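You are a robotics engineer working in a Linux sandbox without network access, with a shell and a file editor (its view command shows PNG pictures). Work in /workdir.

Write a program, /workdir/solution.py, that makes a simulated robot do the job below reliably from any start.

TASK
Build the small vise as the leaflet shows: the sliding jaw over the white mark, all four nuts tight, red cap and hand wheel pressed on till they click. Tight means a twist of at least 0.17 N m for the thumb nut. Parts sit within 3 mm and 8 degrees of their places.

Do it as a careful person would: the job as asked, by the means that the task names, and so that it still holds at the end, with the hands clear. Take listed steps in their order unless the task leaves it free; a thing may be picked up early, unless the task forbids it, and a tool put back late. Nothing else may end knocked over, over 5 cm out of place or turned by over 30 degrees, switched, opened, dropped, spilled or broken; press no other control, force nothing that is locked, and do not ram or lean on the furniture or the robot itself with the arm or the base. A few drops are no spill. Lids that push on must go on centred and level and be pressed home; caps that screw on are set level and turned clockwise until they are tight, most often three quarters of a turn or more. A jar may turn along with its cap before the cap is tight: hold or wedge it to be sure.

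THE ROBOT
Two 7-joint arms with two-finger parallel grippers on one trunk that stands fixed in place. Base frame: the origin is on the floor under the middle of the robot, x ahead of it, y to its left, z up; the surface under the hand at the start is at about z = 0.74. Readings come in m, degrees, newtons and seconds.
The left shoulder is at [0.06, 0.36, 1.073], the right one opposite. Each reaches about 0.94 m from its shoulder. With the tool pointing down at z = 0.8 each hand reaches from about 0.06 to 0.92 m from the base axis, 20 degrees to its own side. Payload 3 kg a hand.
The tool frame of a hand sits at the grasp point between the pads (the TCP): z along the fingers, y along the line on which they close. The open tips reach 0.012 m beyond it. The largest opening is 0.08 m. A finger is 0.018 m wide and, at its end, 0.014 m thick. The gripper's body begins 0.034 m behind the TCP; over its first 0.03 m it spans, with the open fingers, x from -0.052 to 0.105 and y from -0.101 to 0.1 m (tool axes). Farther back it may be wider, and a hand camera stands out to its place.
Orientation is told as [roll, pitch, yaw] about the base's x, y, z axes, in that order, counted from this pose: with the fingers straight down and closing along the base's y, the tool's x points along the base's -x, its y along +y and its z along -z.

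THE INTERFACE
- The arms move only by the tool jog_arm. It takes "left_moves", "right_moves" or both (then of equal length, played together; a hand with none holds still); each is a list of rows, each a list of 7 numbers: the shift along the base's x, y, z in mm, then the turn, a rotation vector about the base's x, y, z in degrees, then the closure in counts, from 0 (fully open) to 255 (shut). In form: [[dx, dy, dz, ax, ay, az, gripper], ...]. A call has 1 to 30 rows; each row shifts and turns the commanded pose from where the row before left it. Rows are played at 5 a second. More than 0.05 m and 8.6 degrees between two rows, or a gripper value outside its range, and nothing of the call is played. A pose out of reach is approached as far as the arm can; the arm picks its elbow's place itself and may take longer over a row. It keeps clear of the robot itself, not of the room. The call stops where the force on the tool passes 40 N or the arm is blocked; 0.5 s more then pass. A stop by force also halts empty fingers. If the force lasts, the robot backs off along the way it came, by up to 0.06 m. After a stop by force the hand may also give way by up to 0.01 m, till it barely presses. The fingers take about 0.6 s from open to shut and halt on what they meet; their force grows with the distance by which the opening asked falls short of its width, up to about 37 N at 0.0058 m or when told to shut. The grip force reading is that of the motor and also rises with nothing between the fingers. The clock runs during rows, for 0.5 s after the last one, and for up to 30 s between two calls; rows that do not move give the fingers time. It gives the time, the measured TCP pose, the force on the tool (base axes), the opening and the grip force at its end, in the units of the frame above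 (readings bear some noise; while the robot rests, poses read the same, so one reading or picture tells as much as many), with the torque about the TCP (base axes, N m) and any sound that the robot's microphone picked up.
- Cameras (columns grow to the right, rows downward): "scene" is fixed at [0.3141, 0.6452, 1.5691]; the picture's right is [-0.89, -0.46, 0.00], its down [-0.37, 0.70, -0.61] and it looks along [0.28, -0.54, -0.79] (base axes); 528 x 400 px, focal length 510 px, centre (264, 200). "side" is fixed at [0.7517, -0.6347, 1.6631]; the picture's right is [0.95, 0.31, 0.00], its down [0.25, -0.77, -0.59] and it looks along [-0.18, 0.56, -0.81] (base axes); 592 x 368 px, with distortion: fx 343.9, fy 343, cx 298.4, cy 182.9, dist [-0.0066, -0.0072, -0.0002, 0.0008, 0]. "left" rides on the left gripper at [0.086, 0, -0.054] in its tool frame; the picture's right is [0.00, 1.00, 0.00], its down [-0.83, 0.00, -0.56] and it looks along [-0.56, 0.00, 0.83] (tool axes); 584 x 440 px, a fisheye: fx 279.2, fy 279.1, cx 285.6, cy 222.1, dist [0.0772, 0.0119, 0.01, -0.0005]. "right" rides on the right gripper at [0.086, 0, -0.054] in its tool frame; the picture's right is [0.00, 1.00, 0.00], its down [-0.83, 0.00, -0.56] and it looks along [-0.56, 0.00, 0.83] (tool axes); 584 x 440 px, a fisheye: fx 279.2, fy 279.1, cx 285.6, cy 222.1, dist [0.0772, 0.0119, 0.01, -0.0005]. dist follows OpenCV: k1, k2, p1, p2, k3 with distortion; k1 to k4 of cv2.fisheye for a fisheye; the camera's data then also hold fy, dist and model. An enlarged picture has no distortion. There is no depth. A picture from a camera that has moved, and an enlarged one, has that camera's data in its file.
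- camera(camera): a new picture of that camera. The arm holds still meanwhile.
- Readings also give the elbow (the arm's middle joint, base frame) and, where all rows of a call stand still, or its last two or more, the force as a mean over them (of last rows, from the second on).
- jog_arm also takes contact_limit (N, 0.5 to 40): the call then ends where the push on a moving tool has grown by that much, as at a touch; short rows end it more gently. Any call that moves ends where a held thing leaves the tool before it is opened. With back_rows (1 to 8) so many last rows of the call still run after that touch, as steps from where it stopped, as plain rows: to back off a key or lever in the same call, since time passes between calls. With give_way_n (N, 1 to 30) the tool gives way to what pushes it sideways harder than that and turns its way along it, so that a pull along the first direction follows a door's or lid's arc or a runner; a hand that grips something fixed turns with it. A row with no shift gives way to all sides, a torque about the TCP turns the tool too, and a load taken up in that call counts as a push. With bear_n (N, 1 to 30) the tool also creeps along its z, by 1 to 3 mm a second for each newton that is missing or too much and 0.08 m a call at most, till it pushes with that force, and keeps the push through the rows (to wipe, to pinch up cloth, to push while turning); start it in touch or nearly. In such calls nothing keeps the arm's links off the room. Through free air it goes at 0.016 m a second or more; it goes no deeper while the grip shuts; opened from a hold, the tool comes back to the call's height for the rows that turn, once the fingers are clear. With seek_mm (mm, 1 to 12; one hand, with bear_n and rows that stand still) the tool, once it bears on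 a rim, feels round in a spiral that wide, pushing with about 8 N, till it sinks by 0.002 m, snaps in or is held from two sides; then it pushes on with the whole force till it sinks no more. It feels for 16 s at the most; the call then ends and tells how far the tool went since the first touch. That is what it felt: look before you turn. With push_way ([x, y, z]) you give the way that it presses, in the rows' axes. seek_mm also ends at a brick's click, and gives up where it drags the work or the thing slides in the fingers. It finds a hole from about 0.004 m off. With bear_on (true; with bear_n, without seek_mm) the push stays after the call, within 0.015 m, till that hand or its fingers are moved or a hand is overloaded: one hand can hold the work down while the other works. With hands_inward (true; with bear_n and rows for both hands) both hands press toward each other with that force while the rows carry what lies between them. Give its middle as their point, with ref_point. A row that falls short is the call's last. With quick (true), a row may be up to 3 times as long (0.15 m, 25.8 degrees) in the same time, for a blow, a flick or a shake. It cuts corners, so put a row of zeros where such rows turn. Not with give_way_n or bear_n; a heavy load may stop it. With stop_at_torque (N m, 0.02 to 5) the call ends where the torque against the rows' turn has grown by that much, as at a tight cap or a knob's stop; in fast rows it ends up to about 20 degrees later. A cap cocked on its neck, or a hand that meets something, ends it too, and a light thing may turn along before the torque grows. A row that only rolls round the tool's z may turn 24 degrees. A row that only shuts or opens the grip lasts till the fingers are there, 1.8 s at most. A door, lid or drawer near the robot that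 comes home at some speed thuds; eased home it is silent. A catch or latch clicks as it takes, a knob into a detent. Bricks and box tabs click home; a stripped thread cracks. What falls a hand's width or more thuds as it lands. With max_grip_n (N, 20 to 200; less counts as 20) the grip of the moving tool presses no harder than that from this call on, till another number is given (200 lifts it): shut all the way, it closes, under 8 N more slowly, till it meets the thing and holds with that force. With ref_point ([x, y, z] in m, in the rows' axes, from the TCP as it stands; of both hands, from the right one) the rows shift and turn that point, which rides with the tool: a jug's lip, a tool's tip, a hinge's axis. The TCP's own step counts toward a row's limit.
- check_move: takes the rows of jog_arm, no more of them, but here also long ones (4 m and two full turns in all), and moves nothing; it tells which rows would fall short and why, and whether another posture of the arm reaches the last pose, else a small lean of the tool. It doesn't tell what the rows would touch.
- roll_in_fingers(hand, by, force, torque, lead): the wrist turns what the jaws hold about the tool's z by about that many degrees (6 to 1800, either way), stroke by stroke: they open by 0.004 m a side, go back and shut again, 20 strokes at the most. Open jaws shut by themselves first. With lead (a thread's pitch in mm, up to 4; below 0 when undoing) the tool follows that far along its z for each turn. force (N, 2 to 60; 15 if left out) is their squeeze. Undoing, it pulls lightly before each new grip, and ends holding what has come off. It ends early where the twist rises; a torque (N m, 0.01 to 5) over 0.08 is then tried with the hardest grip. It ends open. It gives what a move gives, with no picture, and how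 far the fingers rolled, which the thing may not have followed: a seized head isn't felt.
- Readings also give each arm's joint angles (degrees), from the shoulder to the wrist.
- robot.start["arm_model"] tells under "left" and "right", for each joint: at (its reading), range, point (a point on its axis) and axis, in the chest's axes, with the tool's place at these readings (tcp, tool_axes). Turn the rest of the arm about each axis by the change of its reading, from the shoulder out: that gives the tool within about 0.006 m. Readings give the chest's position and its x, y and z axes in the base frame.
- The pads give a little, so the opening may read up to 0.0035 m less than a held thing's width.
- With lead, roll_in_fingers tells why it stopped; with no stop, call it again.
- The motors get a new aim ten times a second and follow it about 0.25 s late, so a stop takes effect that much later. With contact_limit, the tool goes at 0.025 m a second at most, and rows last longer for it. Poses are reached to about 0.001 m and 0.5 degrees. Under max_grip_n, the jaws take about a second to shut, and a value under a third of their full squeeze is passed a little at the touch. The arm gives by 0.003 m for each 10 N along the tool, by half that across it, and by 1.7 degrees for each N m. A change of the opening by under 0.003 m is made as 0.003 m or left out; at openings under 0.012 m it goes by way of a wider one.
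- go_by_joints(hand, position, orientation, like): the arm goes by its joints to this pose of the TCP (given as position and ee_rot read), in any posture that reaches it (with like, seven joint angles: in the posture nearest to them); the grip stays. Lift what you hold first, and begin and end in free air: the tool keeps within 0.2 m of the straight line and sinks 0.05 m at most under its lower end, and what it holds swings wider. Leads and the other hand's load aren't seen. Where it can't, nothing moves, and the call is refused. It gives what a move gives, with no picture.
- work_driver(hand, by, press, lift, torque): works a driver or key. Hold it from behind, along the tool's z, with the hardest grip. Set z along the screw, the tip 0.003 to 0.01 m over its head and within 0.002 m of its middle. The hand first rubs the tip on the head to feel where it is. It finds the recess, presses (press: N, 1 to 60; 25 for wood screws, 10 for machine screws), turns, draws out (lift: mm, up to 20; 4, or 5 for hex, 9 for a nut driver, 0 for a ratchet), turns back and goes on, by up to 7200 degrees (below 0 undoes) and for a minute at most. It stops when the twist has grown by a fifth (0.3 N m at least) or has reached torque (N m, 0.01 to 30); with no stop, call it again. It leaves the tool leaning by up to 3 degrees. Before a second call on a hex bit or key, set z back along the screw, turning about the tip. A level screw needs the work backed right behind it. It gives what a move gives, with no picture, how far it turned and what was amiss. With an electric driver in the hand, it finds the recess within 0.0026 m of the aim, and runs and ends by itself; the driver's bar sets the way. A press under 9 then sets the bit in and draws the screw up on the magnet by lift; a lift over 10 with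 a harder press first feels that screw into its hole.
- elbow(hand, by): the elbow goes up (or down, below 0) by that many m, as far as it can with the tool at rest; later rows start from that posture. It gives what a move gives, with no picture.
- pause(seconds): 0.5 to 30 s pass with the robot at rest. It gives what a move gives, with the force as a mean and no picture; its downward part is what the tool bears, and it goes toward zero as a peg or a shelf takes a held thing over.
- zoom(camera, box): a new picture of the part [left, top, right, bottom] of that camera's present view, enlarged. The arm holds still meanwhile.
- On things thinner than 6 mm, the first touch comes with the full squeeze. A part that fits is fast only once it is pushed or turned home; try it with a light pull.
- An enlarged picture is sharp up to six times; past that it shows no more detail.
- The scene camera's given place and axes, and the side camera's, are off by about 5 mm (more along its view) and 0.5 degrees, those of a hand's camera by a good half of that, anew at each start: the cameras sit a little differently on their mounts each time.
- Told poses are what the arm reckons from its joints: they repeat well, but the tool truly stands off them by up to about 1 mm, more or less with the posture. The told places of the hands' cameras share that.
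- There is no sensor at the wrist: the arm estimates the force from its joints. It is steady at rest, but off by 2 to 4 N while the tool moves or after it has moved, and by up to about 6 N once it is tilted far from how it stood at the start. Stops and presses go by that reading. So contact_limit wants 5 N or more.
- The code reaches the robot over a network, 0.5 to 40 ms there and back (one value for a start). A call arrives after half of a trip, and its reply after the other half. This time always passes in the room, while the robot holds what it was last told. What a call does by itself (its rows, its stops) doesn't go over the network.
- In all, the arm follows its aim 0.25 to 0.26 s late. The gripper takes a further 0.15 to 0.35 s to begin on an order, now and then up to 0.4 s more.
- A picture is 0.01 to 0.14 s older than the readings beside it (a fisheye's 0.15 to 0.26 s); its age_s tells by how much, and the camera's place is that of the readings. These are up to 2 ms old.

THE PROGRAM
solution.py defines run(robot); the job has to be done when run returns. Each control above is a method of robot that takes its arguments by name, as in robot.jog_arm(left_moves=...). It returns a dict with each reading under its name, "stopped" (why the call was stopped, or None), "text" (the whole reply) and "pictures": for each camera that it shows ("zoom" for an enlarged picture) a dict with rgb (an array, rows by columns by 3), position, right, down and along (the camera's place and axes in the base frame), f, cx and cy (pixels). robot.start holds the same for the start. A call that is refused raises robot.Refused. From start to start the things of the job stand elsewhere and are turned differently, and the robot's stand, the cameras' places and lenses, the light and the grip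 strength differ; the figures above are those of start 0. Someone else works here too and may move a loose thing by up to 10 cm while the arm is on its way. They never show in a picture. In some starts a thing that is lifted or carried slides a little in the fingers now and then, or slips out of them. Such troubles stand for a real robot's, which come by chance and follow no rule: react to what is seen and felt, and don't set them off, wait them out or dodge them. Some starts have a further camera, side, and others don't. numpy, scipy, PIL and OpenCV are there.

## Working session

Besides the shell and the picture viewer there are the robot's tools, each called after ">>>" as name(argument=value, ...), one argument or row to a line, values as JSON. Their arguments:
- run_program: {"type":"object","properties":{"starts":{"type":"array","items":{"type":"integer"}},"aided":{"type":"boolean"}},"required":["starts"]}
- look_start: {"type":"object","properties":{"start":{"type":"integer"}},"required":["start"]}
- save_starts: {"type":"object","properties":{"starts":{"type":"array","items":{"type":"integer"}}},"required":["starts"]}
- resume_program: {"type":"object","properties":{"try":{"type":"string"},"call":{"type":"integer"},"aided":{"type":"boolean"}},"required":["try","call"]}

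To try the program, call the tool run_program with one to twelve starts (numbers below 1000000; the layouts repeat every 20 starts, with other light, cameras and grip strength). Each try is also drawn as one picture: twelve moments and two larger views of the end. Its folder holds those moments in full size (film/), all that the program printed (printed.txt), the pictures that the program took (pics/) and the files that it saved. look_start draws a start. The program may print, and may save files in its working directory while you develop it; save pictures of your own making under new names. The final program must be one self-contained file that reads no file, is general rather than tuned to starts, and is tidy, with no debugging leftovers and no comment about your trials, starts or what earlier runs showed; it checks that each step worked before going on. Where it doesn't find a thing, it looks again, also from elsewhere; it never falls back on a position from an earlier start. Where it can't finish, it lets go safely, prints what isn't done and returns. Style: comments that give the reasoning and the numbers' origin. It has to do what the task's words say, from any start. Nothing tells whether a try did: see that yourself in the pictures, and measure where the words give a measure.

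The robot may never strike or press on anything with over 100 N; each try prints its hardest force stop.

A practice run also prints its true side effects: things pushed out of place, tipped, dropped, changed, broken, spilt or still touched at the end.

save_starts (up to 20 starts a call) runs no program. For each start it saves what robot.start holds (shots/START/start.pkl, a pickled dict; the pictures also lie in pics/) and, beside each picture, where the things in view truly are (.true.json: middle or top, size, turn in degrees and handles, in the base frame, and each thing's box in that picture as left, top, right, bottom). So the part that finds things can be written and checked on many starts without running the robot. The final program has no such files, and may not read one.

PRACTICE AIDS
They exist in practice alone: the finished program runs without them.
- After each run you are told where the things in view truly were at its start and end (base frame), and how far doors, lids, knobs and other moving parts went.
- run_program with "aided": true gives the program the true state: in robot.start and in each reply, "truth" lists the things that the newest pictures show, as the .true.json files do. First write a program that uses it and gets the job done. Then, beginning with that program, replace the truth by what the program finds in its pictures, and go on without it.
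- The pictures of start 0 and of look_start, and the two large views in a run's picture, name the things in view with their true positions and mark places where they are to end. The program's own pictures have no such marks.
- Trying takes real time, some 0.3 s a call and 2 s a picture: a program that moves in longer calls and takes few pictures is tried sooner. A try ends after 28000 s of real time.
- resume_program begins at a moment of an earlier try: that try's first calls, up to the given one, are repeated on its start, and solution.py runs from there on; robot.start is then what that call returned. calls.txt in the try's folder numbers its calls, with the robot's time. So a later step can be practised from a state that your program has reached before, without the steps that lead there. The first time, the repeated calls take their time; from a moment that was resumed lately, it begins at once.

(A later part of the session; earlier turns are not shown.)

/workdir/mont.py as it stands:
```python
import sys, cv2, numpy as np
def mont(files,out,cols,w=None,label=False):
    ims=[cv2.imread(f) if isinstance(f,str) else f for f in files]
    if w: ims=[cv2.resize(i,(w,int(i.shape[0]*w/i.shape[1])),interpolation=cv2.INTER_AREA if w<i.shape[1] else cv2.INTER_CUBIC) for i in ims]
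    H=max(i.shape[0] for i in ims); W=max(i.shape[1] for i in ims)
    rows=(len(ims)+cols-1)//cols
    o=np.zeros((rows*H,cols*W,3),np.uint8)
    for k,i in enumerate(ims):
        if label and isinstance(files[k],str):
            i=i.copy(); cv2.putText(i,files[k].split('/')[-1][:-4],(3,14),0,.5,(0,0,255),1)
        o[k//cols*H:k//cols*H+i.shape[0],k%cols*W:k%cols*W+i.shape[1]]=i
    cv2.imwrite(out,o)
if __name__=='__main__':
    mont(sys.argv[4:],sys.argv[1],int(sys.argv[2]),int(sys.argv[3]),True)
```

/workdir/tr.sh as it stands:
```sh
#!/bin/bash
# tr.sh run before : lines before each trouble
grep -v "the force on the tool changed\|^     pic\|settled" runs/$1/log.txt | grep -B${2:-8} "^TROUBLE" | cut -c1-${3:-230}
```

View /tmp/m.png

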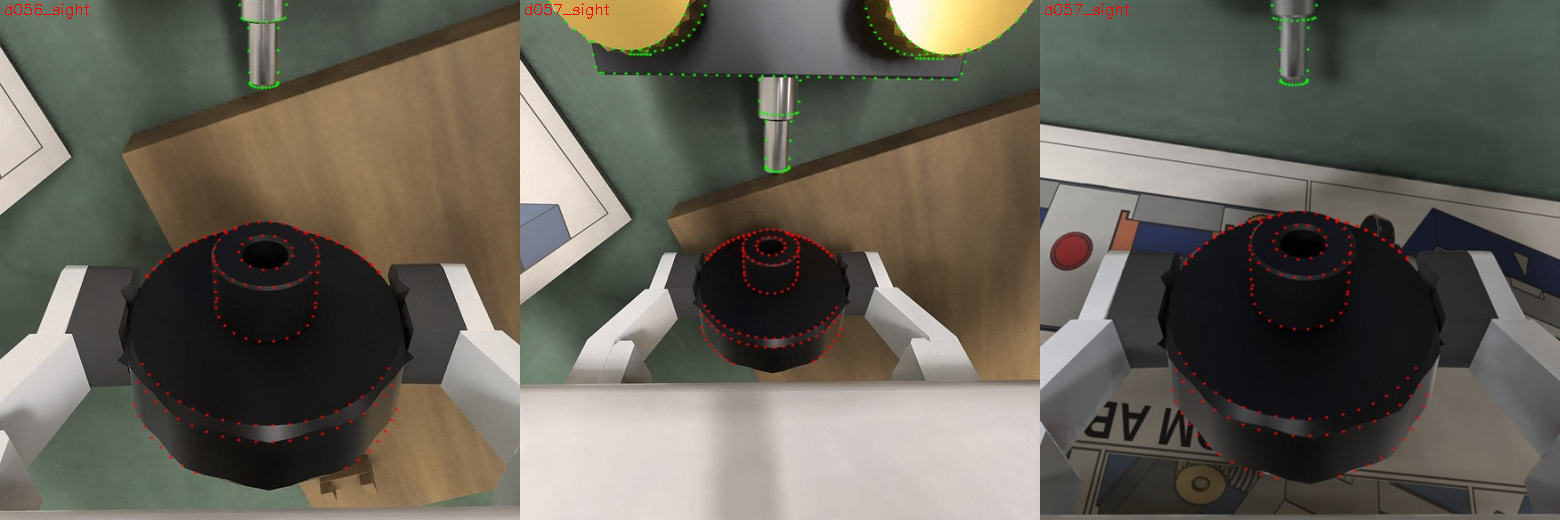

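```bash
cd /workdir; grep -n "move.*bed\|dragged\|SURVEY" runs/024_start8/log.txt | head -4 | cut -c1-300; ./tr.sh 024_start8 14 200 | head -90
```

```text
2:SURVEY bed[ 536 -118  779]/0/0.71 fittings board[ 501 -437  748]/0/0.85 jaw board[476 111 748]/0/0.78 nut[ 356 -492  748]/1/0.82 nut[ 441 -481  764]/1/0.77 nut[ 368 -390  751]/45/0.71 nut[ 477 -559  749]/179/0.69 cap[ 541 -405  764]/0/0.83 sliding jaw[408  88 771]/0/0.77 keep[634  65 747]/0/0.76 s
269:SURVEY bed[ 537 -119  780]/0/0.71 fittings board[ 501 -437  748]/0/0.91 jaw board[477 111 748]/0/0.90 face[329  22 746]/96/0.79 wheel[ 576 -486  776]/90/0.59
314:SURVEY bed[ 537 -119  779]/1/0.71 fittings board[ 501 -437  748]/0/0.91 jaw board[477 112 749]/0/0.89 wheel[ 575 -486  775]/90/0.60
327:SURVEY bed[ 537 -119  779]/1/0.71 fittings board[ 500 -437  748]/0/0.90 jaw board[477 111 748]/0/0.81 wheel[ 575 -487  775]/90/0.61
   vise [ 0.07 -0.03  0.22] r[-0.   -0.08  0.07] [0.57, 0.57, 0.58] z 740.8
   host [-0.04  0.06 -0.02] r[ 0.04  0.09 -0.01] 0.58
  lined up n 477 pos [ 478.  -125.2  840.2] off [-0.4  -0.37 -0.45] [ 0.05 -0.33  0.38] F [0.6 3.6 0. ] T [-0.07 -0.01  0.07] gap 11.5
  advanced n 479 pos [ 478.2 -124.8  824.3] off [-0.22 -0.08 -1.85] [-0.21  0.15 -0.12] F [-0.6  2.9  2.2] T [ 0.03 -0.12  0.19] gap 11.5
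   vise [-0.21 -0.11 -0.08] r[-0.13  0.13  0.02] [0.59, 0.59, 0.59] z 740.7
   check [-0.33  0.22 -0.19] 0.1 0.63 rival [-0.27  1.42  2.21] 0.62
STEP 11 face call 485 real 2252 sim 1531
   inspect face moved [ 1.3   0.11 -4.33] axis 178.8 up 89.8 share 0.7
   inspect face moved [ 1.68  4.89 -4.66] axis 179.0 up 89.9 share 0.7
 move left face REGRASP cost 15.3 w 46 hold [18.79  0.   16.5 ] pick [326.65  22.5  758.94] 30 put [441.94  80.   773.79] 50
  untwist False : [-25.0, -28.4, 1.0, 142.7, 0.4, 65.7, -24.4]
right_elbow: 
  gripped n 503 pos [326.2  22.2 757.9] off [-0.45 -0.3  -1.04] [ 0.15  0.08 -0.24] F [0.5 2.  2.4] T [ 0.02  0.16 -0.06] gap 55.0
   # 504 jog_arm stopped in row 2 (left hand): the force on the tool passed its limit at 54 N (the readings are from after the stop); the commanded pose is now the measured one  
TROUBLE face it does not come up call 504
--
   host [ 0.   -0.03  0.13] r[-0.04 -0.11 -0.01] 0.61
  lined up n 604 pos [ 533.9 -119.5  842.1] off [ 0.2  -0.03  0.38] [-0.05 -0.42  0.05] F [0.1 2.4 1.1] T [-0.03 -0.01  0.16] gap 55.4
  advanced n 606 pos [ 533.8 -119.6  839.3] off [ 0.01 -0.08 12.08] [ 0.34 -0.28 -0.23] F [1.  2.1 2. ] T [0.14 0.23 0.21] gap 55.4
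   # 607 jog_arm the left tool went since the first touch: [-0.0015, -0.0009, -0.0151] | stopped in row 5 (left hand): it sank and bears again, or is held from two sides; the commanded pose is now the
  advanced n 609 pos [ 534.3 -120.3  824.2] off [ 0.51 -0.78 -3.02] [ 0.28  0.22 -0.23] F [-1.   0.4  3.1] T [ 0.   -0.03  0.04] gap 55.4
   vise [ 1.48  0.08 -0.48] r[-0.01  0.06  0.14] [0.54, 0.54, 0.54] z 739.9
   check [ 0.05 -0.34 -0.03] -0.5 0.53 rival [-0.77 -0.68  1.91] 0.68
STEP 12 wheel call 615 real 2463 sim 1734
   inspect wheel moved [ 0.04 -1.12 -0.04] axis 0.3 up 90.4 share 0.64
   inspect wheel moved [ 0.96 -0.66 -0.91] axis 1.4 up 91.4 share 0.48
 move right wheel final cost 2.5 w 53 hold [ 0.  0. 19.] pick [ 576.07 -492.27  774.64] 11 put [ 676.59 -103.96  776.45] 9
  gripped n 631 pos [ 575.7 -492.1  775.1] off [-0.37  0.17  0.46] [-0.13 -0.18  0.28] F [-0.8 -0.8 -3.2] T [ 0.06 -0.06  0.08] gap 52.6
   in hand [ 0.56 -0.16 -0.59] r[ 0.03 -0.35 -0.17] 0.35 [0.35, 0.3, 0.3]
   vise [-1.56 -0.18  0.02] r[-0.01  0.54  0.09] [0.28, 0.04, 0.23] z 739.9
TROUBLE wheel the vise is no longer where it was seen call 635
STEP 12 wheel call 635 real 2492 sim 1772
SURVEY bed[ 537 -119  779]/1/0.71 fittings board[ 501 -437  748]/0/0.91 jaw board[477 112 749]/0/0.89 wheel[ 575 -486  775]/90/0.60
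   inspect wheel moved [-0.04 -0.22  0.69] axis 0.4 up 90.7 share 0.62
   inspect wheel moved [ 1.03  0.18 -0.15] axis 1.0 up 91.3 share 0.48
 move right wheel final cost 2.5 w 53 hold [ 0.  0. 19.] pick [ 575.78 -491.93  774.76] 11 put [ 676.59 -103.96  776.45] 9
  gripped n 710 pos [ 575.3 -492.   775.1] off [-0.48 -0.07  0.34] [-0.13 -0.18 -0.18] F [-1.2  1.5 -1.2] T [-0.11 -0.12  0.08] gap 52.6
   in hand [ 0.03  0.01 -0.22] r[-0.02 -0.86  0.08] 0.36 [0.34, 0.36, 0.3]
   vise [-1.54 -0.11  0.05] r[-0.    0.53  0.16] [0.3, 0.04, 0.25] z 740.0
TROUBLE wheel the vise is no longer where it was seen call 714
STEP 12 wheel call 714 real 2586 sim 1860
SURVEY bed[ 537 -119  779]/1/0.71 fittings board[ 500 -437  748]/0/0.90 jaw board[477 111 748]/0/0.81 wheel[ 575 -487  775]/90/0.61
   inspect wheel moved [0.09 0.56 1.08] axis 0.4 up 90.2 share 0.6
   inspect wheel moved [0.9  0.93 0.51] axis 0.6 up 90.5 share 0.5
 move right wheel final cost 2.4 w 53 hold [ 0.  0. 19.] pick [ 574.96 -491.95  775.15] 11 put [ 676.59 -103.96  776.45] 9
  gripped n 789 pos [ 575.6 -491.2  775.3] off [0.64 0.75 0.15] [-0.13 -0.08 -0.2 ] F [ 1.   0.5 -2.8] T [0.03 0.17 0.04] gap 52.6
   in hand [-0.03 -0.02  0.18] r[-0.02 -0.51  0.1 ] 0.35 [0.29, 0.34, 0.28]
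   vise [-1.48  0.15  0.05] r[-0.    0.53  0.14] [0.25, 0.07, 0.21] z 740.0
TROUBLE wheel the vise is no longer where it was seen call 793
STEP 12 wheel call 793 real 2696 sim 1959
SURVEY bed[ 537 -119  779]/1/0.71 jaw board[477 111 748]/0/0.90 fittings board[ 500 -438  748]/0/0.86 wheel[ 574 -489  775]/91/0.60
   inspect wheel moved [0.3  0.12 0.29] axis 0.2 up 90.4 share 0.65
   inspect wheel moved [ 1.2   0.59 -0.25] axis 0.5 up 90.9 share 0.5
 move right wheel final cost 2.4 w 53 hold [ 0.  0. 19.] pick [ 574.55 -494.03  774.83] 11 put [ 676.59 -103.96  776.45] 9
  gripped n 868 pos [ 574.5 -494.   775.1] off [-0.05  0.03  0.27] [ 0.11 -0.11  0.  ] F [-2.5  1.3 -2. ] T [-0.12 -0.25  0.03] gap 52.7
   in hand [ 0.13  0.01 -0.22] r[-0.07 -0.85  0.36] 0.37 [0.36, 0.32, 0.31]
   vise [-1.57 -0.1   0.02] r[-0.    0.54  0.2 ] [0.21, 0.06, 0.16] z 739.9
TROUBLE wheel the vise is no longer where it was seen call 872
STEP 12 wheel call 872 real 2790 sim 2047
SURVEY bed[ 537 -119  779]/1/0.71 fittings board[ 500 -438  748]/0/0.91 jaw board[477 111 748]/0/0.90 wheel[ 574 -487  775]/90/0.59
   inspect wheel moved [ 0.07 -0.16  0.14] axis 0.4 up 90.5 share 0.57
   inspect wheel moved [ 1.05  0.15 -0.45] axis 1.2 up 91.3 share 0.48
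 move right wheel final cost 2.5 w 53 hold [ 0.  0. 19.] pick [ 574.38 -492.65  774.88] 11 put [ 676.59 -103.96  776.45] 9
  gripped n 947 pos [ 573.8 -492.6  774.8] off [-0.58  0.05 -0.08] [ 0.01 -0.2  -0.12] F [ 0.2  1.  -2. ] T [-0.05 -0.07  0.13] gap 52.6
   in hand [ 0.26 -0.03 -0.58] r[-0.06 -1.18  0.32] 0.35 [0.32, 0.34, 0.29]
   vise [-1.97 -0.59 -0.01] r[-0.01  0.55 -0.03] [0.24, 0.06, 0.16] z 739.9
TROUBLE wheel the vise is no longer where it was seen call 951
STEP 12 wheel call 951 real 2877 sim 2133
SURVEY bed[ 537 -119  779]/1/0.71 fittings board[ 500 -438  748]/0/0.90 jaw board[477 111 748]/0/0.81 wheel[ 574 -488  775]/90/0.61
   inspect wheel moved [-0.08  0.56  0.33] axis 0.4 up 90.4 share 0.61
   inspect wheel moved [ 0.88  0.97 -0.15] axis 0.8 up 90.7 share 0.49
 move right wheel final cost 2.4 w 53 hold [ 0.  0. 19.] pick [ 573.97 -492.73  774.97] 11 put [ 676.59 -103.96  776.45] 9
  gripped n 1026 pos [ 574.  -492.7  775.5] off [0.03 0.03 0.53] [0.28 0.17 0.15] F [-1.5 -1.2 -0.8] T [ 0.13 -0.22  0.  ] gap 52.6
   in hand [ 0.43 -0.02 -0.44] r[-0.02 -0.51  0.13] 0.34 [0.36, 0.34, 0.33]
   vise [-1.47 -0.08 -0.01] r[-0.    0.55  0.14] [0.23, 0.06, 0.19] z 739.9
TROUBLE wheel the vise is no longer where it was seen call 1030
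STEP 12 wheel call 1030 real 2986 sim 2230
SURVEY bed[ 537 -119  779]/1/0.71 jaw board[477 111 748]/0/0.89 fittings board[ 499 -438  748]/0/0.86 wheel[ 573 -487  775]/90/0.61
   inspect wheel moved [0.77 0.5  0.31] axis 0.3 up 90.3 share 0.6
   inspect wheel moved [1.52 0.94 0.01] axis 0.5 up 90.7 share 0.5
 move right wheel final cost 2.4 w 53 hold [ 0.  0. 19.] pick [ 574.27 -492.27  775.21] 11 put [ 676.59 -103.96  776.45] 9
  gripped n 1105 pos [ 574.  -491.6  775.4] off [-0.27  0.67  0.19] [ 0.27  0.07 -0.29] F [-2.5 -1.1 -3.2] T [ 0.19 -0.27  0.25] gap 52.6
   in hand [ 0.27 -0.05 -0.26] r[ 0.   -0.33 -0.01] 0.32 [0.33, 0.29, 0.18]
   vise [-1.53 -0.06  0.02] r[-0.    0.54  0.2 ] [0.2, 0.04, 0.18] z 739.9
TROUBLE wheel the vise is no longer where it was seen call 1109
STEP 12 wheel call 1109 real 3078 sim 2316
SURVEY bed[ 537 -119  779]/1/0.71 fittings board[ 499 -438  748]/0/0.93 jaw board[477 112 749]/0/0.88 wheel[ 573 -488  775]/91/0.59
   inspect wheel moved [ 0.25 -0.01  0.48] axis 0.8 up 91.5 share 0.61
   inspect wheel moved [1.05 0.22 0.36] axis 1.1 up 91.8 share 0.5
 move right wheel final cost 2.5 w 53 hold [ 0.  0. 19.] pick [ 573.31 -493.59  775.02] 12 put [ 676.59 -103.96  776.45] 9
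```

```bash
cd /workdir && sed -n 495,512p runs/024_start8/calls.txt | cut -c1-300; awk '/STEP 11/{f=1} f' runs/024_start8/log.txt | cut -c1-260 | head -40; ls runs/024_start8 | grep "^d0[45]" | tr '\n' ' '
```

```text
495 1554.0 s zoom
496 1562.2 s jog_arm
497 1566.8 s go_by_joints
498 1572.8 s jog_arm
499 1573.9 s jog_arm
500 1577.1 s jog_arm
501 1578.1 s pause
502 1579.5 s jog_arm
503 1580.5 s pause
504 1581.3 s jog_arm
505 1582.4 s jog_arm
506 1583.9 s jog_arm
507 1585.2 s jog_arm
508 1586.0 s jog_arm
509 1592.2 s jog_arm
510 1592.9 s jog_arm
511 1594.0 s jog_arm
512 1595.0 s pause
STEP 11 face call 485 real 2252 sim 1531
   inspect face moved [ 1.3   0.11 -4.33] axis 178.8 up 89.8 share 0.7
     pic 47
   inspect face moved [ 1.68  4.89 -4.66] axis 179.0 up 89.9 share 0.7
     pic 48
   settled True [319.14  22.76 740.15] r[126.33  -2.19 126.28]
 move left face REGRASP cost 15.3 w 46 hold [18.79  0.   16.5 ] pick [326.65  22.5  758.94] 30 put [441.94  80.   773.79] 50
  untwist False : [-25.0, -28.4, 1.0, 142.7, 0.4, 65.7, -24.4]
right_elbow: 
  gripped n 503 pos [326.2  22.2 757.9] off [-0.45 -0.3  -1.04] [ 0.15  0.08 -0.24] F [0.5 2.  2.4] T [ 0.02  0.16 -0.06] gap 55.0
   # 504 jog_arm stopped in row 2 (left hand): the force on the tool passed its limit at 54 N (the readings are from after the stop); the commanded pose is now the measured one  
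TROUBLE face it does not come up call 504
STEP 11 face call 504 real 2288 sim 1581
SURVEY bed[ 537 -119  780]/0/0.71 fittings board[ 501 -437  748]/0/0.91 jaw board[477 111 748]/0/0.90 face[329  22 746]/96/0.79 wheel[ 576 -486  776]/90/0.59
   inspect face moved [ 1.89 -1.04 -0.07] axis 6.3 up 89.9 share 0.75
     pic 49
   inspect face moved [ 1.89 -0.66 -0.23] axis 6.2 up 90.0 share 0.73
     pic 50
   settled True [318.88  21.78 740.05] r[126.31  -2.55 126.34]
 move left face REGRASP cost 15.4 w 46 hold [18.79  0.    7.5 ] pick [326.37  21.43 758.85] 30 put [441.94  80.   773.79] 50
  gripped n 576 pos [325.1  21.5 756.9] off [-1.27  0.07 -1.95] [-0.13  0.11  0.05] F [-1.9  4.4  3.2] T [-0.13 -0.08  0.05] gap 55.0
  set down n 579 pos [441.1  79.8 777.7] off [ 1.29 -0.2   0.78] [ 0.06 -0.    0.02] F [-0.5  1.7  1.1] T [-0.01 -0.4   0.33] gap 55.0
  untwist False : [-25.1, -28.3, 1.1, 142.7, 0.6, 65.8, -24.5]
left_elbow: [
   inspect face moved [2.47 0.1  0.51] axis 1.4 up 1.4 share 0.66
     pic 51
   settled True [427.94  79.87 756.07] r[-0.03 -0.1  -0.19]
 move left face final cost 4.5 w 56 hold [ 5.  0. 27.] pick [432.89  79.87 783.07] 0 put [ 535.73 -117.51  826.91] 0
  gripped n 595 pos [432.9  80.  783.8] off [0.01 0.13 0.73] [ 0.03  0.   -0.01] F [-0.7  3.2  2. ] T [-0.12  0.11  0.18] gap 55.4
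   in hand [ 0.09 -0.06 -0.3 ] r[ 0.23 -2.15 -0.1 ] 0.71 [0.65, 0.72, 0.76]
   vise [-1.46 -0.94 -0.09] r[ 0.05 -0.32 -0.05] [0.41, 0.38, 0.35] z 740.6
   host [ 0.13  1.11 -0.36] r[-0.03 -0.08  0.07] 0.7
     pic 52
   in hand [-0.44  0.14  0.34] r[-0.14  0.3  -0.15] 0.75 [0.73, 0.74, 0.75]
   vise [-0.26  0.37 -0.22] r[ 0.03 -0.2  -0.09] [0.42, 0.42, 0.42] z 740.4
   host [ 0.   -0.03  0.13] r[-0.04 -0.11 -0.01] 0.61
     pic 53
  lined up n 604 pos [ 533.9 -119.5  842.1] off [ 0.2  -0.03  0.38] [-0.05 -0.42  0.05] F [0.1 2.4 1.1] T [-0.03 -0.01  0.16] gap 55.4
   # 605 jog_arm stopped in row 5 (left hand): the force on the tool changed by as much as was asked; the commanded pose now lies on the row's line, as far along as the tool got  
  advanced n 606 pos [ 533.8 -119.6  839.3] off [ 0.01 -0.08 12.08] [ 0.34 -0.28 -0.23] F [1.  2.1 2. ] T [0.14 0.23 0.21] gap 55.4
d040_inspect.jpg d040_inspect.pkl d041_sight.jpg d041_sight.pkl d042_sight.jpg d042_sight.pkl d043_inspect.jpg d043_inspect.pkl d044_sight.jpg d044_sight.pkl d045_sight.jpg d045_sight.pkl d046_check.jpg d046_check.pkl d047_inspect.jpg d047_inspect.pkl d048_inspect.jpg d048_inspect.pkl d049_inspect.jpg d049_inspect.pkl d050_inspect.jpg d050_inspect.pkl d051_inspect.jpg d051_inspect.pkl d052_sight.jpg d052_sight.pkl d053_sight.jpg d053_sight.pkl d054_check.jpg d054_check.pkl d055_inspect.jpg d055_inspect.pkl d056_inspect.jpg d056_inspect.pkl d057_sight.jpg d057_sight.pkl d058_inspect.jpg d058_inspect.pkl d059_inspect.jpg d059_inspect.pkl 
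```

```bash
cd /workdir && ls runs/024_start8/film; ls shots/8/pics; python mont.py /tmp/m.png 3 520 runs/024_start8/d047_inspect.jpg runs/024_start8/d048_inspect.jpg shots/8/pics/*scene.png; cat runs/024_start8/printed.txt | head -30
```

```text
00_0s.png
01_35s.png
02_103s.png
03_152s.png
04_214s.png
05_450s.png
06_710s.png
07_1060s.png
08_1484s.png
09_1834s.png
10_2144s.png
11_2432s.png
000_left.json
000_left.png
000_left.true.json
000_right.json
000_right.png
000_right.true.json
000_scene.json
000_scene.png
000_scene.true.json
000_side.json
000_side.png
000_side.true.json
face: it does not come up
wheel: the vise is no longer where it was seen
wheel: the vise is no longer where it was seen
wheel: the vise is no longer where it was seen
wheel: the vise is no longer where it was seen
wheel: the vise is no longer where it was seen
wheel: the vise is no longer where it was seen
wheel: the vise is no longer where it was seen
wheel: the vise is no longer where it was seen
Not done: wheel
```

View /tmp/m.png

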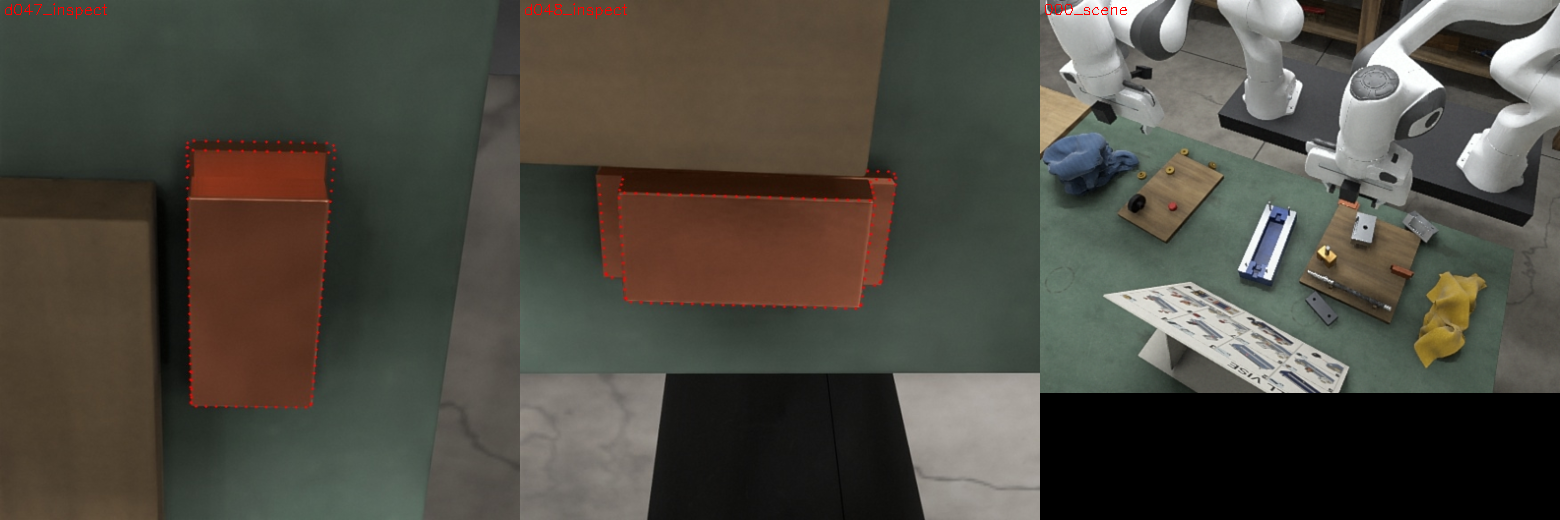

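```bash
cd /workdir && grep -n "passed its limit\|blocked" runs/024*/log.txt | cut -c1-250; echo; ./tr.sh 024_start10 9 210 | head -80
```

```text
runs/024_start8/log.txt:16:   # 81 jog_arm stopped in row 1 (right hand): the force on the tool passed its limit at 41 N (the readings are from after the stop); the commanded pose is now the measured one  
runs/024_start8/log.txt:266:   # 504 jog_arm stopped in row 2 (left hand): the force on the tool passed its limit at 54 N (the readings are from after the stop); the commanded pose is now the measured one  

  twisted stopped in row 4 (right hand): the torque grew by the amount asked; the commanded pose is now the measured one n 351 pos [596.8 -13.7 811.7] off [ 0.29 -1.   -0.42] [-0.22 -0.04 -8.72] F [-2.5 -0.2  0
STEP 6 nut call 356 real 1392 sim 1004
   inspect nut moved [ 0.54 -0.44 -1.8 ] axis 0.4 up 179.9 share 0.64
   inspect nut moved [ 0.75 -0.19 -1.93] axis 0.5 up 179.7 share 0.64
 move right nut REGRASP cost 22.9 w 24 hold [ 0.    7.66 -1.43] pick [ 654.69 -278.3   756.45] 50 put [ 490.   -105.92  761.2 ] 20
  gripped n 370 pos [ 653.3 -279.   756.1] off [-1.39 -0.7  -0.35] [ 0.12 -0.08 -0.01] F [ 0.6  0.9 -0.9] T [-0.09 -0.07  0.32] gap 22.9
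  set down n 373 pos [ 489.4 -104.8  763. ] off [-0.6   1.09 -0.48] [0.   0.28 0.  ] F [-3.2  0.3  1.7] T [ 0.16 -0.32  0.16] gap 22.9
   inspect nut moved [ -5.78 -16.    -0.28] axis 38.7 up 83.5 share 0.09
   inspect nut moved [ -6.36 -16.27  -0.52] axis 37.8 up 82.5 share 0.08
TROUBLE nut it is no longer where it was seen call 385
--
   inspect wheel moved [-0.35  0.15  1.08] axis 0.3 up 90.2 share 0.44
 move right wheel REGRASP cost 0.4 w 54.0 hold [ 0.   0.7 13. ] pick [ 489.58 -100.04  767.69] 0 put [ 490.   -100.    767.41] 0
  gripped n 756 pos [489.3 -99.9 767.6] off [-0.28  0.14 -0.09] [-0.04 -0.4  -0.24] F [-0.3  1.1 -0.8] T [ 0.08 -0.11  0.26] gap 52.4
  set down n 759 pos [ 490.5 -100.3  767.6] off [ 0.49 -0.41 -0.22] [0.13 0.29 0.26] F [-1.  -0.5  0.2] T [ 0.25 -0.13  0.29] gap 52.4
   inspect wheel moved [-1.06 -0.61  1.5 ] axis 0.2 up 90.0 share 0.5
   inspect wheel moved [-0.58  0.15  0.98] axis 0.2 up 90.2 share 0.43
 move right wheel REGRASP cost 0.4 w 54.0 hold [ 0.   0.7 13. ] pick [ 490.03 -100.35  767.69] 0 put [ 490.  -100.   767.4] 0
  gripped n 777 pos [ 489.2 -100.1  767. ] off [-0.83  0.25 -0.69] [-0.21 -0.08  0.01] F [-1.2  1.2  0.1] T [-0.03 -0.23  0.28] gap 52.4
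  set down n 780 pos [490.4 -99.9 767.6] off [ 0.38 -0.07  0.38] [-0.21 -0.08  0.01] F [ 0.  -0.1 -1.2] T [ 0.22 -0.01  0.24] gap 52.4
TROUBLE wheel it does not come to sit in its place call 784
--
   inspect wheel moved [-0.74  0.77  1.44] axis 0.5 up 90.2 share 0.45
 move right wheel REGRASP cost 0.4 w 54.0 hold [ 0.   0.7 13. ] pick [489.56 -99.63 767.63] 0 put [ 490.  -100.   767.4] 0
  gripped n 917 pos [ 490.  -100.5  767.1] off [ 0.44 -0.87 -0.53] [-0.39  0.14 -0.02] F [-1.2 -1.1 -0.8] T [ 0.34 -0.21  0.35] gap 52.6
  set down n 920 pos [ 489.7 -100.7  767.6] off [-0.22  0.12  0.23] [-0.03 -0.3  -0.02] F [0.4 0.6 0.5] T [ 0.08 -0.07  0.25] gap 52.6
   inspect wheel moved [-1.21 -0.14  1.94] axis 0.2 up 90.2 share 0.5
   inspect wheel moved [-0.63  0.69  1.39] axis 0.2 up 90.2 share 0.45
 move right wheel REGRASP cost 0.4 w 54.0 hold [ 0.   0.7 13. ] pick [489.44 -99.35 767.72] 0 put [ 490.   -100.    767.41] 0
  gripped n 939 pos [489.6 -99.3 768. ] off [0.16 0.05 0.28] [-0.32 -0.17  0.02] F [-1.3 -0.1 -0.3] T [ 0.17 -0.22  0.31] gap 52.4
  set down n 942 pos [490.3 -98.5 786.2] off [ 0.29  1.44 18.01] [0.12 0.19 0.02] F [0.5 1.5 0. ] T [0.12 0.05 0.16] gap 49.9
TROUBLE wheel something lies where it was to be put down call 942
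--
  set down n 1081 pos [490.2 -99.2 768.3] off [0.17 0.48 0.2 ] [-0.2   0.02 -0.15] F [-0.2  0.6 -0.4] T [0.1  0.01 0.33] gap 52.4
   inspect wheel moved [-1.43 -0.89  2.4 ] axis 0.8 up 90.1 share 0.55
 move right wheel REGRASP cost 0.4 w 54.0 hold [ 0.    0.72 13.  ] pick [489.99 -99.86 767.56] 0 put [ 490.   -100.    767.42] 0
  gripped n 1096 pos [489.7 -99.1 767.6] off [-0.29  0.76  0.04] [-0.18  0.22  0.15] F [-0.5  1.9 -0.8] T [-0.11 -0.05  0.17] gap 52.4
  set down n 1099 pos [490.4 -99.6 768. ] off [ 0.33 -0.32  0.03] [ 0.19 -0.12  0.15] F [-0.2 -0.5 -1.2] T [ 0.18 -0.12  0.27] gap 52.4
   inspect wheel moved [-1.33  0.07  2.42] axis 0.3 up 90.2 share 0.56
 move right wheel REGRASP cost 0.4 w 54.0 hold [ 0.    0.73 13.  ] pick [490.28 -99.67 767.56] 0 put [ 490.   -100.    767.42] 0
  gripped n 1114 pos [490.  -99.9 767.6] off [-0.28 -0.23  0.04] [ 0.09 -0.11  0.36] F [-1.4  0.9  0.1] T [-0.05 -0.29  0.18] gap 52.4
  set down n 1117 pos [ 490.  -100.1  768. ] off [0.02 0.15 0.04] [ 0.09 -0.11 -0.24] F [ 0.   0.  -1.1] T [ 0.04 -0.1   0.27] gap 52.4
TROUBLE wheel it does not come to sit in its place call 1121
--
   inspect wheel moved [-1.76 -0.22  2.33] axis 0.3 up 90.2 share 0.55
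 move right wheel REGRASP cost 0.4 w 54.0 hold [ 0.    0.73 13.  ] pick [ 488.79 -100.56  767.56] 0 put [ 490.   -100.    767.43] 0
  gripped n 1202 pos [ 488.8 -100.3  768.3] off [0.01 0.26 0.74] [-0.08  0.21 -0.04] F [-0.4  0.7  0.7] T [ 0.11 -0.07  0.24] gap 52.4
  set down n 1205 pos [490.4 -99.7 769.1] off [0.37 0.04 0.43] [ 0.28 -0.23  0.06] F [ 0.1 -0.3 -1.2] T [ 0.1  -0.11  0.27] gap 52.4
   inspect wheel moved [-1.27 -0.26  2.2 ] axis 0.3 up 90.1 share 0.54
   inspect wheel moved [-0.54  0.68  1.39] axis 0.3 up 90.2 share 0.45
 move right wheel REGRASP cost 0.4 w 54.0 hold [ 0.    0.72 13.  ] pick [490.29 -99.58 767.63] 0 put [ 490.   -100.    767.42] 0
  gripped n 1224 pos [490.  -99.5 767.5] off [-0.29  0.08 -0.13] [-0.18  0.22 -0.19] F [ 0.8  0.5 -1. ] T [ 0.05 -0.01  0.31] gap 52.4
  set down n 1227 pos [ 490.4 -100.1  784. ] off [ 0.4  -0.15 16.21] [ 0.08 -0.21  0.31] F [-1.2  2.  -0.8] T [-0.12 -0.2   0.2 ] gap 51.2
TROUBLE wheel something lies where it was to be put down call 1227
--
   inspect wheel moved [-1.08 -0.25  1.86] axis 0.2 up 90.1 share 0.54
   inspect wheel moved [-0.73  0.53  1.42] axis 0.2 up 90.2 share 0.47
 move right wheel REGRASP cost 0.4 w 54.0 hold [ 0.   0.7 13. ] pick [488.98 -99.88 767.73] 0 put [ 490.   -100.    767.42] 0
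  gripped n 1319 pos [ 488.2 -100.1  767.1] off [-0.78 -0.22 -0.63] [-0.19  0.12 -0.22] F [-0.7  1.1 -1.4] T [-0.03 -0.07  0.31] gap 52.4
  set down n 1322 pos [ 489.7 -100.2  767.9] off [-0.27  0.1   0.61] [ 0.08 -0.21  0.18] F [ 0.3  0.2 -0.7] T [ 0.05 -0.03  0.2 ] gap 52.4
   inspect wheel moved [-1.17 -0.46  2.14] axis 0.3 up 90.1 share 0.54
   inspect wheel moved [-0.62  0.41  1.48] axis 0.3 up 90.2 share 0.46
 move right wheel REGRASP cost 0.4 w 54.0 hold [ 0.   0.7 13. ] pick [489.42 -99.63 767.73] 0 put [ 490.   -100.    767.41] 0
  gripped n 1341 pos [ 489.6 -100.1  768.6] off [ 0.18 -0.47  0.87] [ 0.1  -0.01 -0.01] F [ 0.8  1.  -0.2] T [0.01 0.05 0.21] gap 52.4
TROUBLE wheel it has slipped from the fingers call 1342
```

```bash
cd /workdir && ./tr.sh 024_start14 9 250 | head -50; echo ======; ./tr.sh 024_start2 12 250 | head -60
```

```text
 move right bed REGRASP cost 1.6 w 20 hold [  0. -32.  32.] pick [720.73 -45.26 773.8 ] 0 put [670.73 -70.26 773.8 ] 0
  gripped n 64 pos [719.8 -44.1 774.6] off [-0.93  1.16  0.8 ] [ 0.15 -0.03  0.05] F [-1.8  2.5 -0.9] T [ 0.27 -0.14  0.1 ] gap 20.1
  dragged n 65 pos [674.2 -69.6 773.6] off [ 4.19  0.77 -1.  ] [ 0.29 -0.31 -1.05] F [11.8  8.6 -0.5] T [ 0.25 -0.12 -0.62] gap 20.2
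SURVEY bed[686 -37 781]/0/0.70 fittings board[ 667 -296  749]/0/0.90 jaw board[669 265 749]/0/0.65 nut[ 572 -369  764]/1/0.79 nut[ 587 -312  766]/0/0.73 nut[ 683 -304  766]/1/0.71 nut[ 676 -369  766]/0/0.70 fixed jaw[556 369 772]/0/0.88 cap[ 615 -259
 move right bed REGRASP cost 1.2 w 20 hold [  0. -32.  32.] pick [689.96 -68.69 773.48] 0 put [664.96 -68.69 773.48] 0
  gripped n 128 pos [690.7 -67.5 774.8] off [0.74 1.19 1.32] [ 0.16  0.05 -0.  ] F [-1.   2.5 -1. ] T [ 0.01 -0.25  0.09] gap 20.1
  dragged n 129 pos [672.7 -72.7 774.2] off [ 6.87 -4.12 -0.6 ] [ 0.23 -0.55 -1.3 ] F [14.5  2.6 -0.5] T [-0.04 -0.29 -0.51] gap 20.1
SURVEY bed[673 -41 781]/0/0.70 fittings board[ 667 -296  749]/0/0.89 jaw board[669 265 749]/0/0.64 nut[ 572 -369  764]/1/0.77 nut[ 587 -312  766]/1/0.73 nut[ 683 -304  766]/1/0.72 nut[ 676 -369  766]/1/0.71 fixed jaw[556 369 772]/0/0.88 cap[ 616 -259
   inspect spindle moved [-0.27 -0.33 -0.79] axis 0.2 up 90.2 share 0.41
TROUBLE spindle no hand can take it call 190
STEP 0 spindle call 190 real 657 sim 241
SURVEY bed[673 -42 780]/0/0.70 fittings board[ 667 -296  749]/0/0.90 jaw board[669 265 749]/0/0.72 nut[ 677 -369  764]/0/0.75 nut[ 587 -312  766]/1/0.75 nut[ 572 -369  764]/1/0.74 nut[ 684 -304  764]/1/0.72 cap[ 615 -259  765]/0/0.86 fixed jaw[556 36
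   inspect spindle moved [-1.87  0.98  1.37] axis 0.7 up 89.2 share 0.4
 move left spindle REGRASP cost 1.4 w 11.0 hold [ -0.     5.01 -58.  ] pick [771.85 261.43 771.02] 0 put [590.  80. 755.] 0
  gripped n 253 pos [771.7 261.2 771. ] off [-0.15 -0.23 -0.02] [ 0.2  -0.11 -0.08] F [-1.   0.9  2.6] T [-0.13 -0.16 -0.05] gap 11.6
  set down n 256 pos [591.9  83.  780.5] off [ 1.91  3.24 25.02] [ 0.1  -0.1   0.12] F [1.1 0.9 2.2] T [-0.01 -0.23  0.14] gap 11.6
TROUBLE spindle something lies where it was to be put down call 256
--
   # 684 jog_arm the left tool went since the first touch: [-0.0006, 0.0009, -0.0176] | stopped in row 5 (left hand): it sank and bears again, or is held from two sides; the commanded pose is now the measured one  
  advanced n 686 pos [614.9 -47.6 825.6] off [ 0.25  0.36 -3.46] [-0.04 -0.06  0.25] F [-0.2  2.6  0.9] T [-0.07 -0.4   0.08] gap 11.2
   vise [-0.36 -0.   -0.06] r[-0.12  0.29  0.06] [0.52, 0.52, 0.53] z 739.8
   check [-0.04 -0.43 -0.1 ] -0.1 0.63 rival [-0.16  0.68  1.4 ] 0.59
STEP 11 face call 692 real 2515 sim 1644
   inspect face moved [ 0.21  0.43 -1.41] axis 1.0 up 0.4 share 0.7
 move left face final cost 5.4 w 56 hold [ 5.  0. 27.] pick [828.08 220.12 767.  ] 0 put [672.26 -42.56 825.93] 1
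  gripped n 702 pos [827.9 219.5 768.1] off [-0.18 -0.62  1.1 ] [ 0.05  0.07 -0.27] F [0.4 0.9 2.3] T [-0.09 -0.33 -0.1 ] gap 55.6
   # 704 jog_arm heard: thud | stopped in row 11 (left hand): the held thing left the tool; the commanded pose is now the measured one  
TROUBLE face it has slipped from the fingers call 704
======
STEP 12 wheel call 495 real 2003 sim 1463
   inspect wheel moved [ 1.09 -1.38 -0.07] axis 0.6 up 90.0 share 0.57
   inspect wheel moved [ 2.15 -1.21 -0.63] axis 0.9 up 89.7 share 0.54
 move right wheel final cost 3.3 w 53 hold [ 0.  0. 19.] pick [ 668.97 -321.35  774.9 ] 0 put [784.98 -53.12 775.83] 0
  gripped n 510 pos [ 668.9 -321.6  775.7] off [-0.07 -0.25  0.8 ] [-0.03 -0.    0.32] F [-0.5  0.5  0.6] T [ 0.02 -0.13  0.01] gap 52.6
   in hand [ 0.18 -0.06  0.03] r[0.   0.6  0.25] 0.42 [0.37, 0.42, 0.21]
   vise [-0.35  0.64 -0.65] r[0.03 0.13 0.02] [0.48, 0.48, 0.44] z 739.6
   # 515 jog_arm right hand out of reach, approached as far as the arm can: row 6 (row 6: the arm is stretched; short by 0.005 m and 0.0 degrees) [40.2, -50.5, -52.1, 140.2, -38.1, 79.2, 9.5] [20.9, 83.0, 5.3, 21.4, -5.6, 75.8, -146.8]
   in hand [-0.03  0.   -0.01] r[ 0.   -0.13  0.12] 0.57 [0.54, 0.58, 0.33]
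   vise [ 1.23 -0.46  0.76] r[-0.04 -0.04 -0.02] [0.67, 0.67, 0.66] z 740.4
   # 519 jog_arm right hand out of reach, approached as far as the arm can: row 4 (row 4: the arm is stretched; short by 0.005 m and 0.0 degrees) [40.2, -50.5, -52.1, 140.2, -38.1, 79.1, 9.5] [21.0, 80.8, 3.4, 27.2, -3.1, 72.3, -147.8]
   # 520 jog_arm right hand out of reach, approached as far as the arm can: row 1 (row 1: the arm is stretched; short by 0.003 m and 0.0 degrees) [40.2, -50.4, -52.1, 140.2, -38.1, 79.1, 9.5] [21.0, 79.3, 2.8, 30.0, -2.5, 70.9, -147.9]
TROUBLE wheel it sticks call 520
```

```bash
cd /workdir && sed -n 1,26p runs/024_start8/log.txt | cut -c1-260; cat dev/lib.py; cat dev/c13.py; ls runs/024_start14/state* runs/024_start14/survey* runs/024_start10/state*
```

```text
STEP 0 spindle call 0 real 0 sim 0
SURVEY bed[ 536 -118  779]/0/0.71 fittings board[ 501 -437  748]/0/0.85 jaw board[476 111 748]/0/0.78 nut[ 356 -492  748]/1/0.82 nut[ 441 -481  764]/1/0.77 nut[ 368 -390  751]/45/0.71 nut[ 477 -559  749]/179/0.69 cap[ 541 -405  764]/0/0.83 sliding jaw[408  88 
   inspect spindle moved [ 1.78  0.48 -0.14] axis 0.4 up 90.6 share 0.42
     pic 1
   settled True [576.04  47.42 766.1 ] r[89.92 -2.21 -2.22]
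 move right spindle final cost 4.8 w 12 hold [  0.   3. -55.] pick [578.74 102.35 769.04] 0 put [ 564.59 -115.25  778.41] 0
  gripped n 69 pos [578.7 102.5 769.5] off [-0.04  0.15  0.46] [0.06 0.1  0.22] F [-2.5  0.6 -3.6] T [-0.09 -0.12  0.09] gap 11.5
   in hand [-0.43  0.08 -0.56] r[-0.02  0.34  0.43] 0.33 [0.25, 0.4, 0.2]
   vise [ 1.13 -1.02  0.26] r[-0.17 -0.2   0.06] [0.69, 0.58, 0.58] z 740.5
     pic 2
   in hand [ 0.04 -0.04 -0.17] r[ 0.01 -0.24 -0.03] 0.33 [0.28, 0.33, 0.26]
   vise [ 0.68  0.02 -0.1 ] r[-0.08 -0.25 -0.11] [0.61, 0.61, 0.45] z 740.4
     pic 3
  lined up n 78 pos [ 566.6 -115.8  795.6] off [ 0.29  0.07 -0.4 ] [ 0.26  0.05 -0.23] F [-2.8  1.6 -3. ] T [-0.18 -0.16  0.09] gap 11.5
  advanced n 80 pos [ 566.6 -115.4  775.9] off [ 0.19  0.48 -2.6 ] [0.26 0.05 0.07] F [-0.8 -1.1 -4.1] T [ 0.13 -0.09 -0.06] gap 11.5
   # 81 jog_arm stopped in row 1 (right hand): the force on the tool passed its limit at 41 N (the readings are from after the stop); the commanded pose is now the measured one  
   vise [-0.85 -0.15 -0.1 ] r[0.05 0.17 0.14] [0.79, 0.79, 0.57] z 740.3
   check [-0.01  0.07  0.02] 0.0 0.33 rival [0.57 0.12 0.96] 0.36
     pic 4
STEP 1 fixed jaw call 86 real 404 sim 107
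   inspect fixed jaw moved [ 1.23 -1.43  0.02] axis 1.3 up 30.6 share 0.85
     pic 5
   inspect fixed jaw moved [ 1.56 -1.34 -0.02] axis 1.1 up 30.8 share 0.84
     pic 6
   settled False [337.88 217.39 749.28] r[ -6.8  -30.33 -24.89]
 move right fixed jaw final cost 5.2 w 34 hold [ 1.  0. 24.] pick [327.54 222.3  770.4 ] 31 put [ 454.44 -128.32  806.1 ] 0
import os,sys,glob,pickle
os.environ['OMP_NUM_THREADS']='1'
exec(open('/workdir/dev/core.py').read().replace('#DEBUG',''))
exec(open('/workdir/dev/debug.py').read())
def log(*a): print(*a)
KINDS=_KINDS()
def shots(pattern,kind=None):
    for f in sorted(glob.glob('/workdir/runs/'+pattern)):
        d=pickle.load(open(f,'rb'))
        if kind is None or d.get('kind')==kind:
            sc=Scene(); _restore(sc,d); yield f[14:-4],d,sc,_unpack(d['view'])
class FakeRobot:
    def __init__(s,d):
        s.start=dict(d['start']); s.start['pictures']=pickle.load(open('/workdir/shots/0/start.pkl','rb'))['pictures']; s.n=0
def job_of(d):
    job=Job(FakeRobot(d)); _restore(job.scene,d); return job
# random rests of every kind in the open: how many moves, any NONE?
from data import *
import time
rng=np.random.default_rng(int(sys.argv[1]))
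for s in map(int,sys.argv[2:]):
    sc,arms=scene_of(s); pl=Planner(sc,arms)
    m=pl.drag(STEPS)
    if m: sc.move_vise(m.put@inv(m.hold))
    for st in STEPS:
        x=[x for x in sc.loose if x.kind is st.kind][0]; out=[]
        if STEPS.index(st) not in (4,5,6):
          for up in st.kind.ups:
            x.pose=unspun(x.kind,st.kind.resting(up,rng.uniform(0,360),pl.spots(x)[0])); txt=f'{np.round(up).astype(int)}'.replace(' ',''); t1=time.time()
            for k in range(5):
                m=pl.plan([x],st)
                if m is None: txt+=' NONE'; break
                txt+=f" {m.arm.side[0]}{m.cost:.0f}"
                if m.final: break
                p=m.put@inv(m.hold); r=settled(x.kind,p,sc.level(place(p,x.shape.middle)),25); x.pose=unspun(x.kind,p if r is None else r)
            out.append(txt+f' ({time.time()-t1:.0f}s)')
          print(s,st.kind.name,' | '.join(out),flush=True)
        sc.loose.remove(x); x.pose=st.target(sc)[0]; sc.built.append(x)
runs/024_start10/state1121.pkl
runs/024_start10/state1227.pkl
runs/024_start10/state1342.pkl
runs/024_start10/state154.pkl
runs/024_start10/state181.pkl
runs/024_start10/state227.pkl
runs/024_start10/state268.pkl
runs/024_start10/state311.pkl
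runs/024_start10/state356.pkl
runs/024_start10/state385.pkl
runs/024_start10/state503.pkl
runs/024_start10/state531.pkl
runs/024_start10/state558.pkl
runs/024_start10/state593.pkl
runs/024_start10/state628.pkl
runs/024_start10/state657.pkl
runs/024_start10/state784.pkl
runs/024_start10/state942.pkl
runs/024_start14/state190.pkl
runs/024_start14/state256.pkl
runs/024_start14/state349.pkl
runs/024_start14/state376.pkl
runs/024_start14/state406.pkl
runs/024_start14/state447.pkl
runs/024_start14/state490.pkl
runs/024_start14/state531.pkl
runs/024_start14/state572.pkl
runs/024_start14/state600.pkl
runs/024_start14/state627.pkl
runs/024_start14/state661.pkl
runs/024_start14/state692.pkl
runs/024_start14/state704.pkl
runs/024_start14/state814.pkl
runs/024_start14/survey122.pkl
runs/024_start14/survey186.pkl
runs/024_start14/survey243.pkl
runs/024_start14/survey317.pkl
runs/024_start14/survey58.pkl
runs/024_start14/survey761.pkl
```

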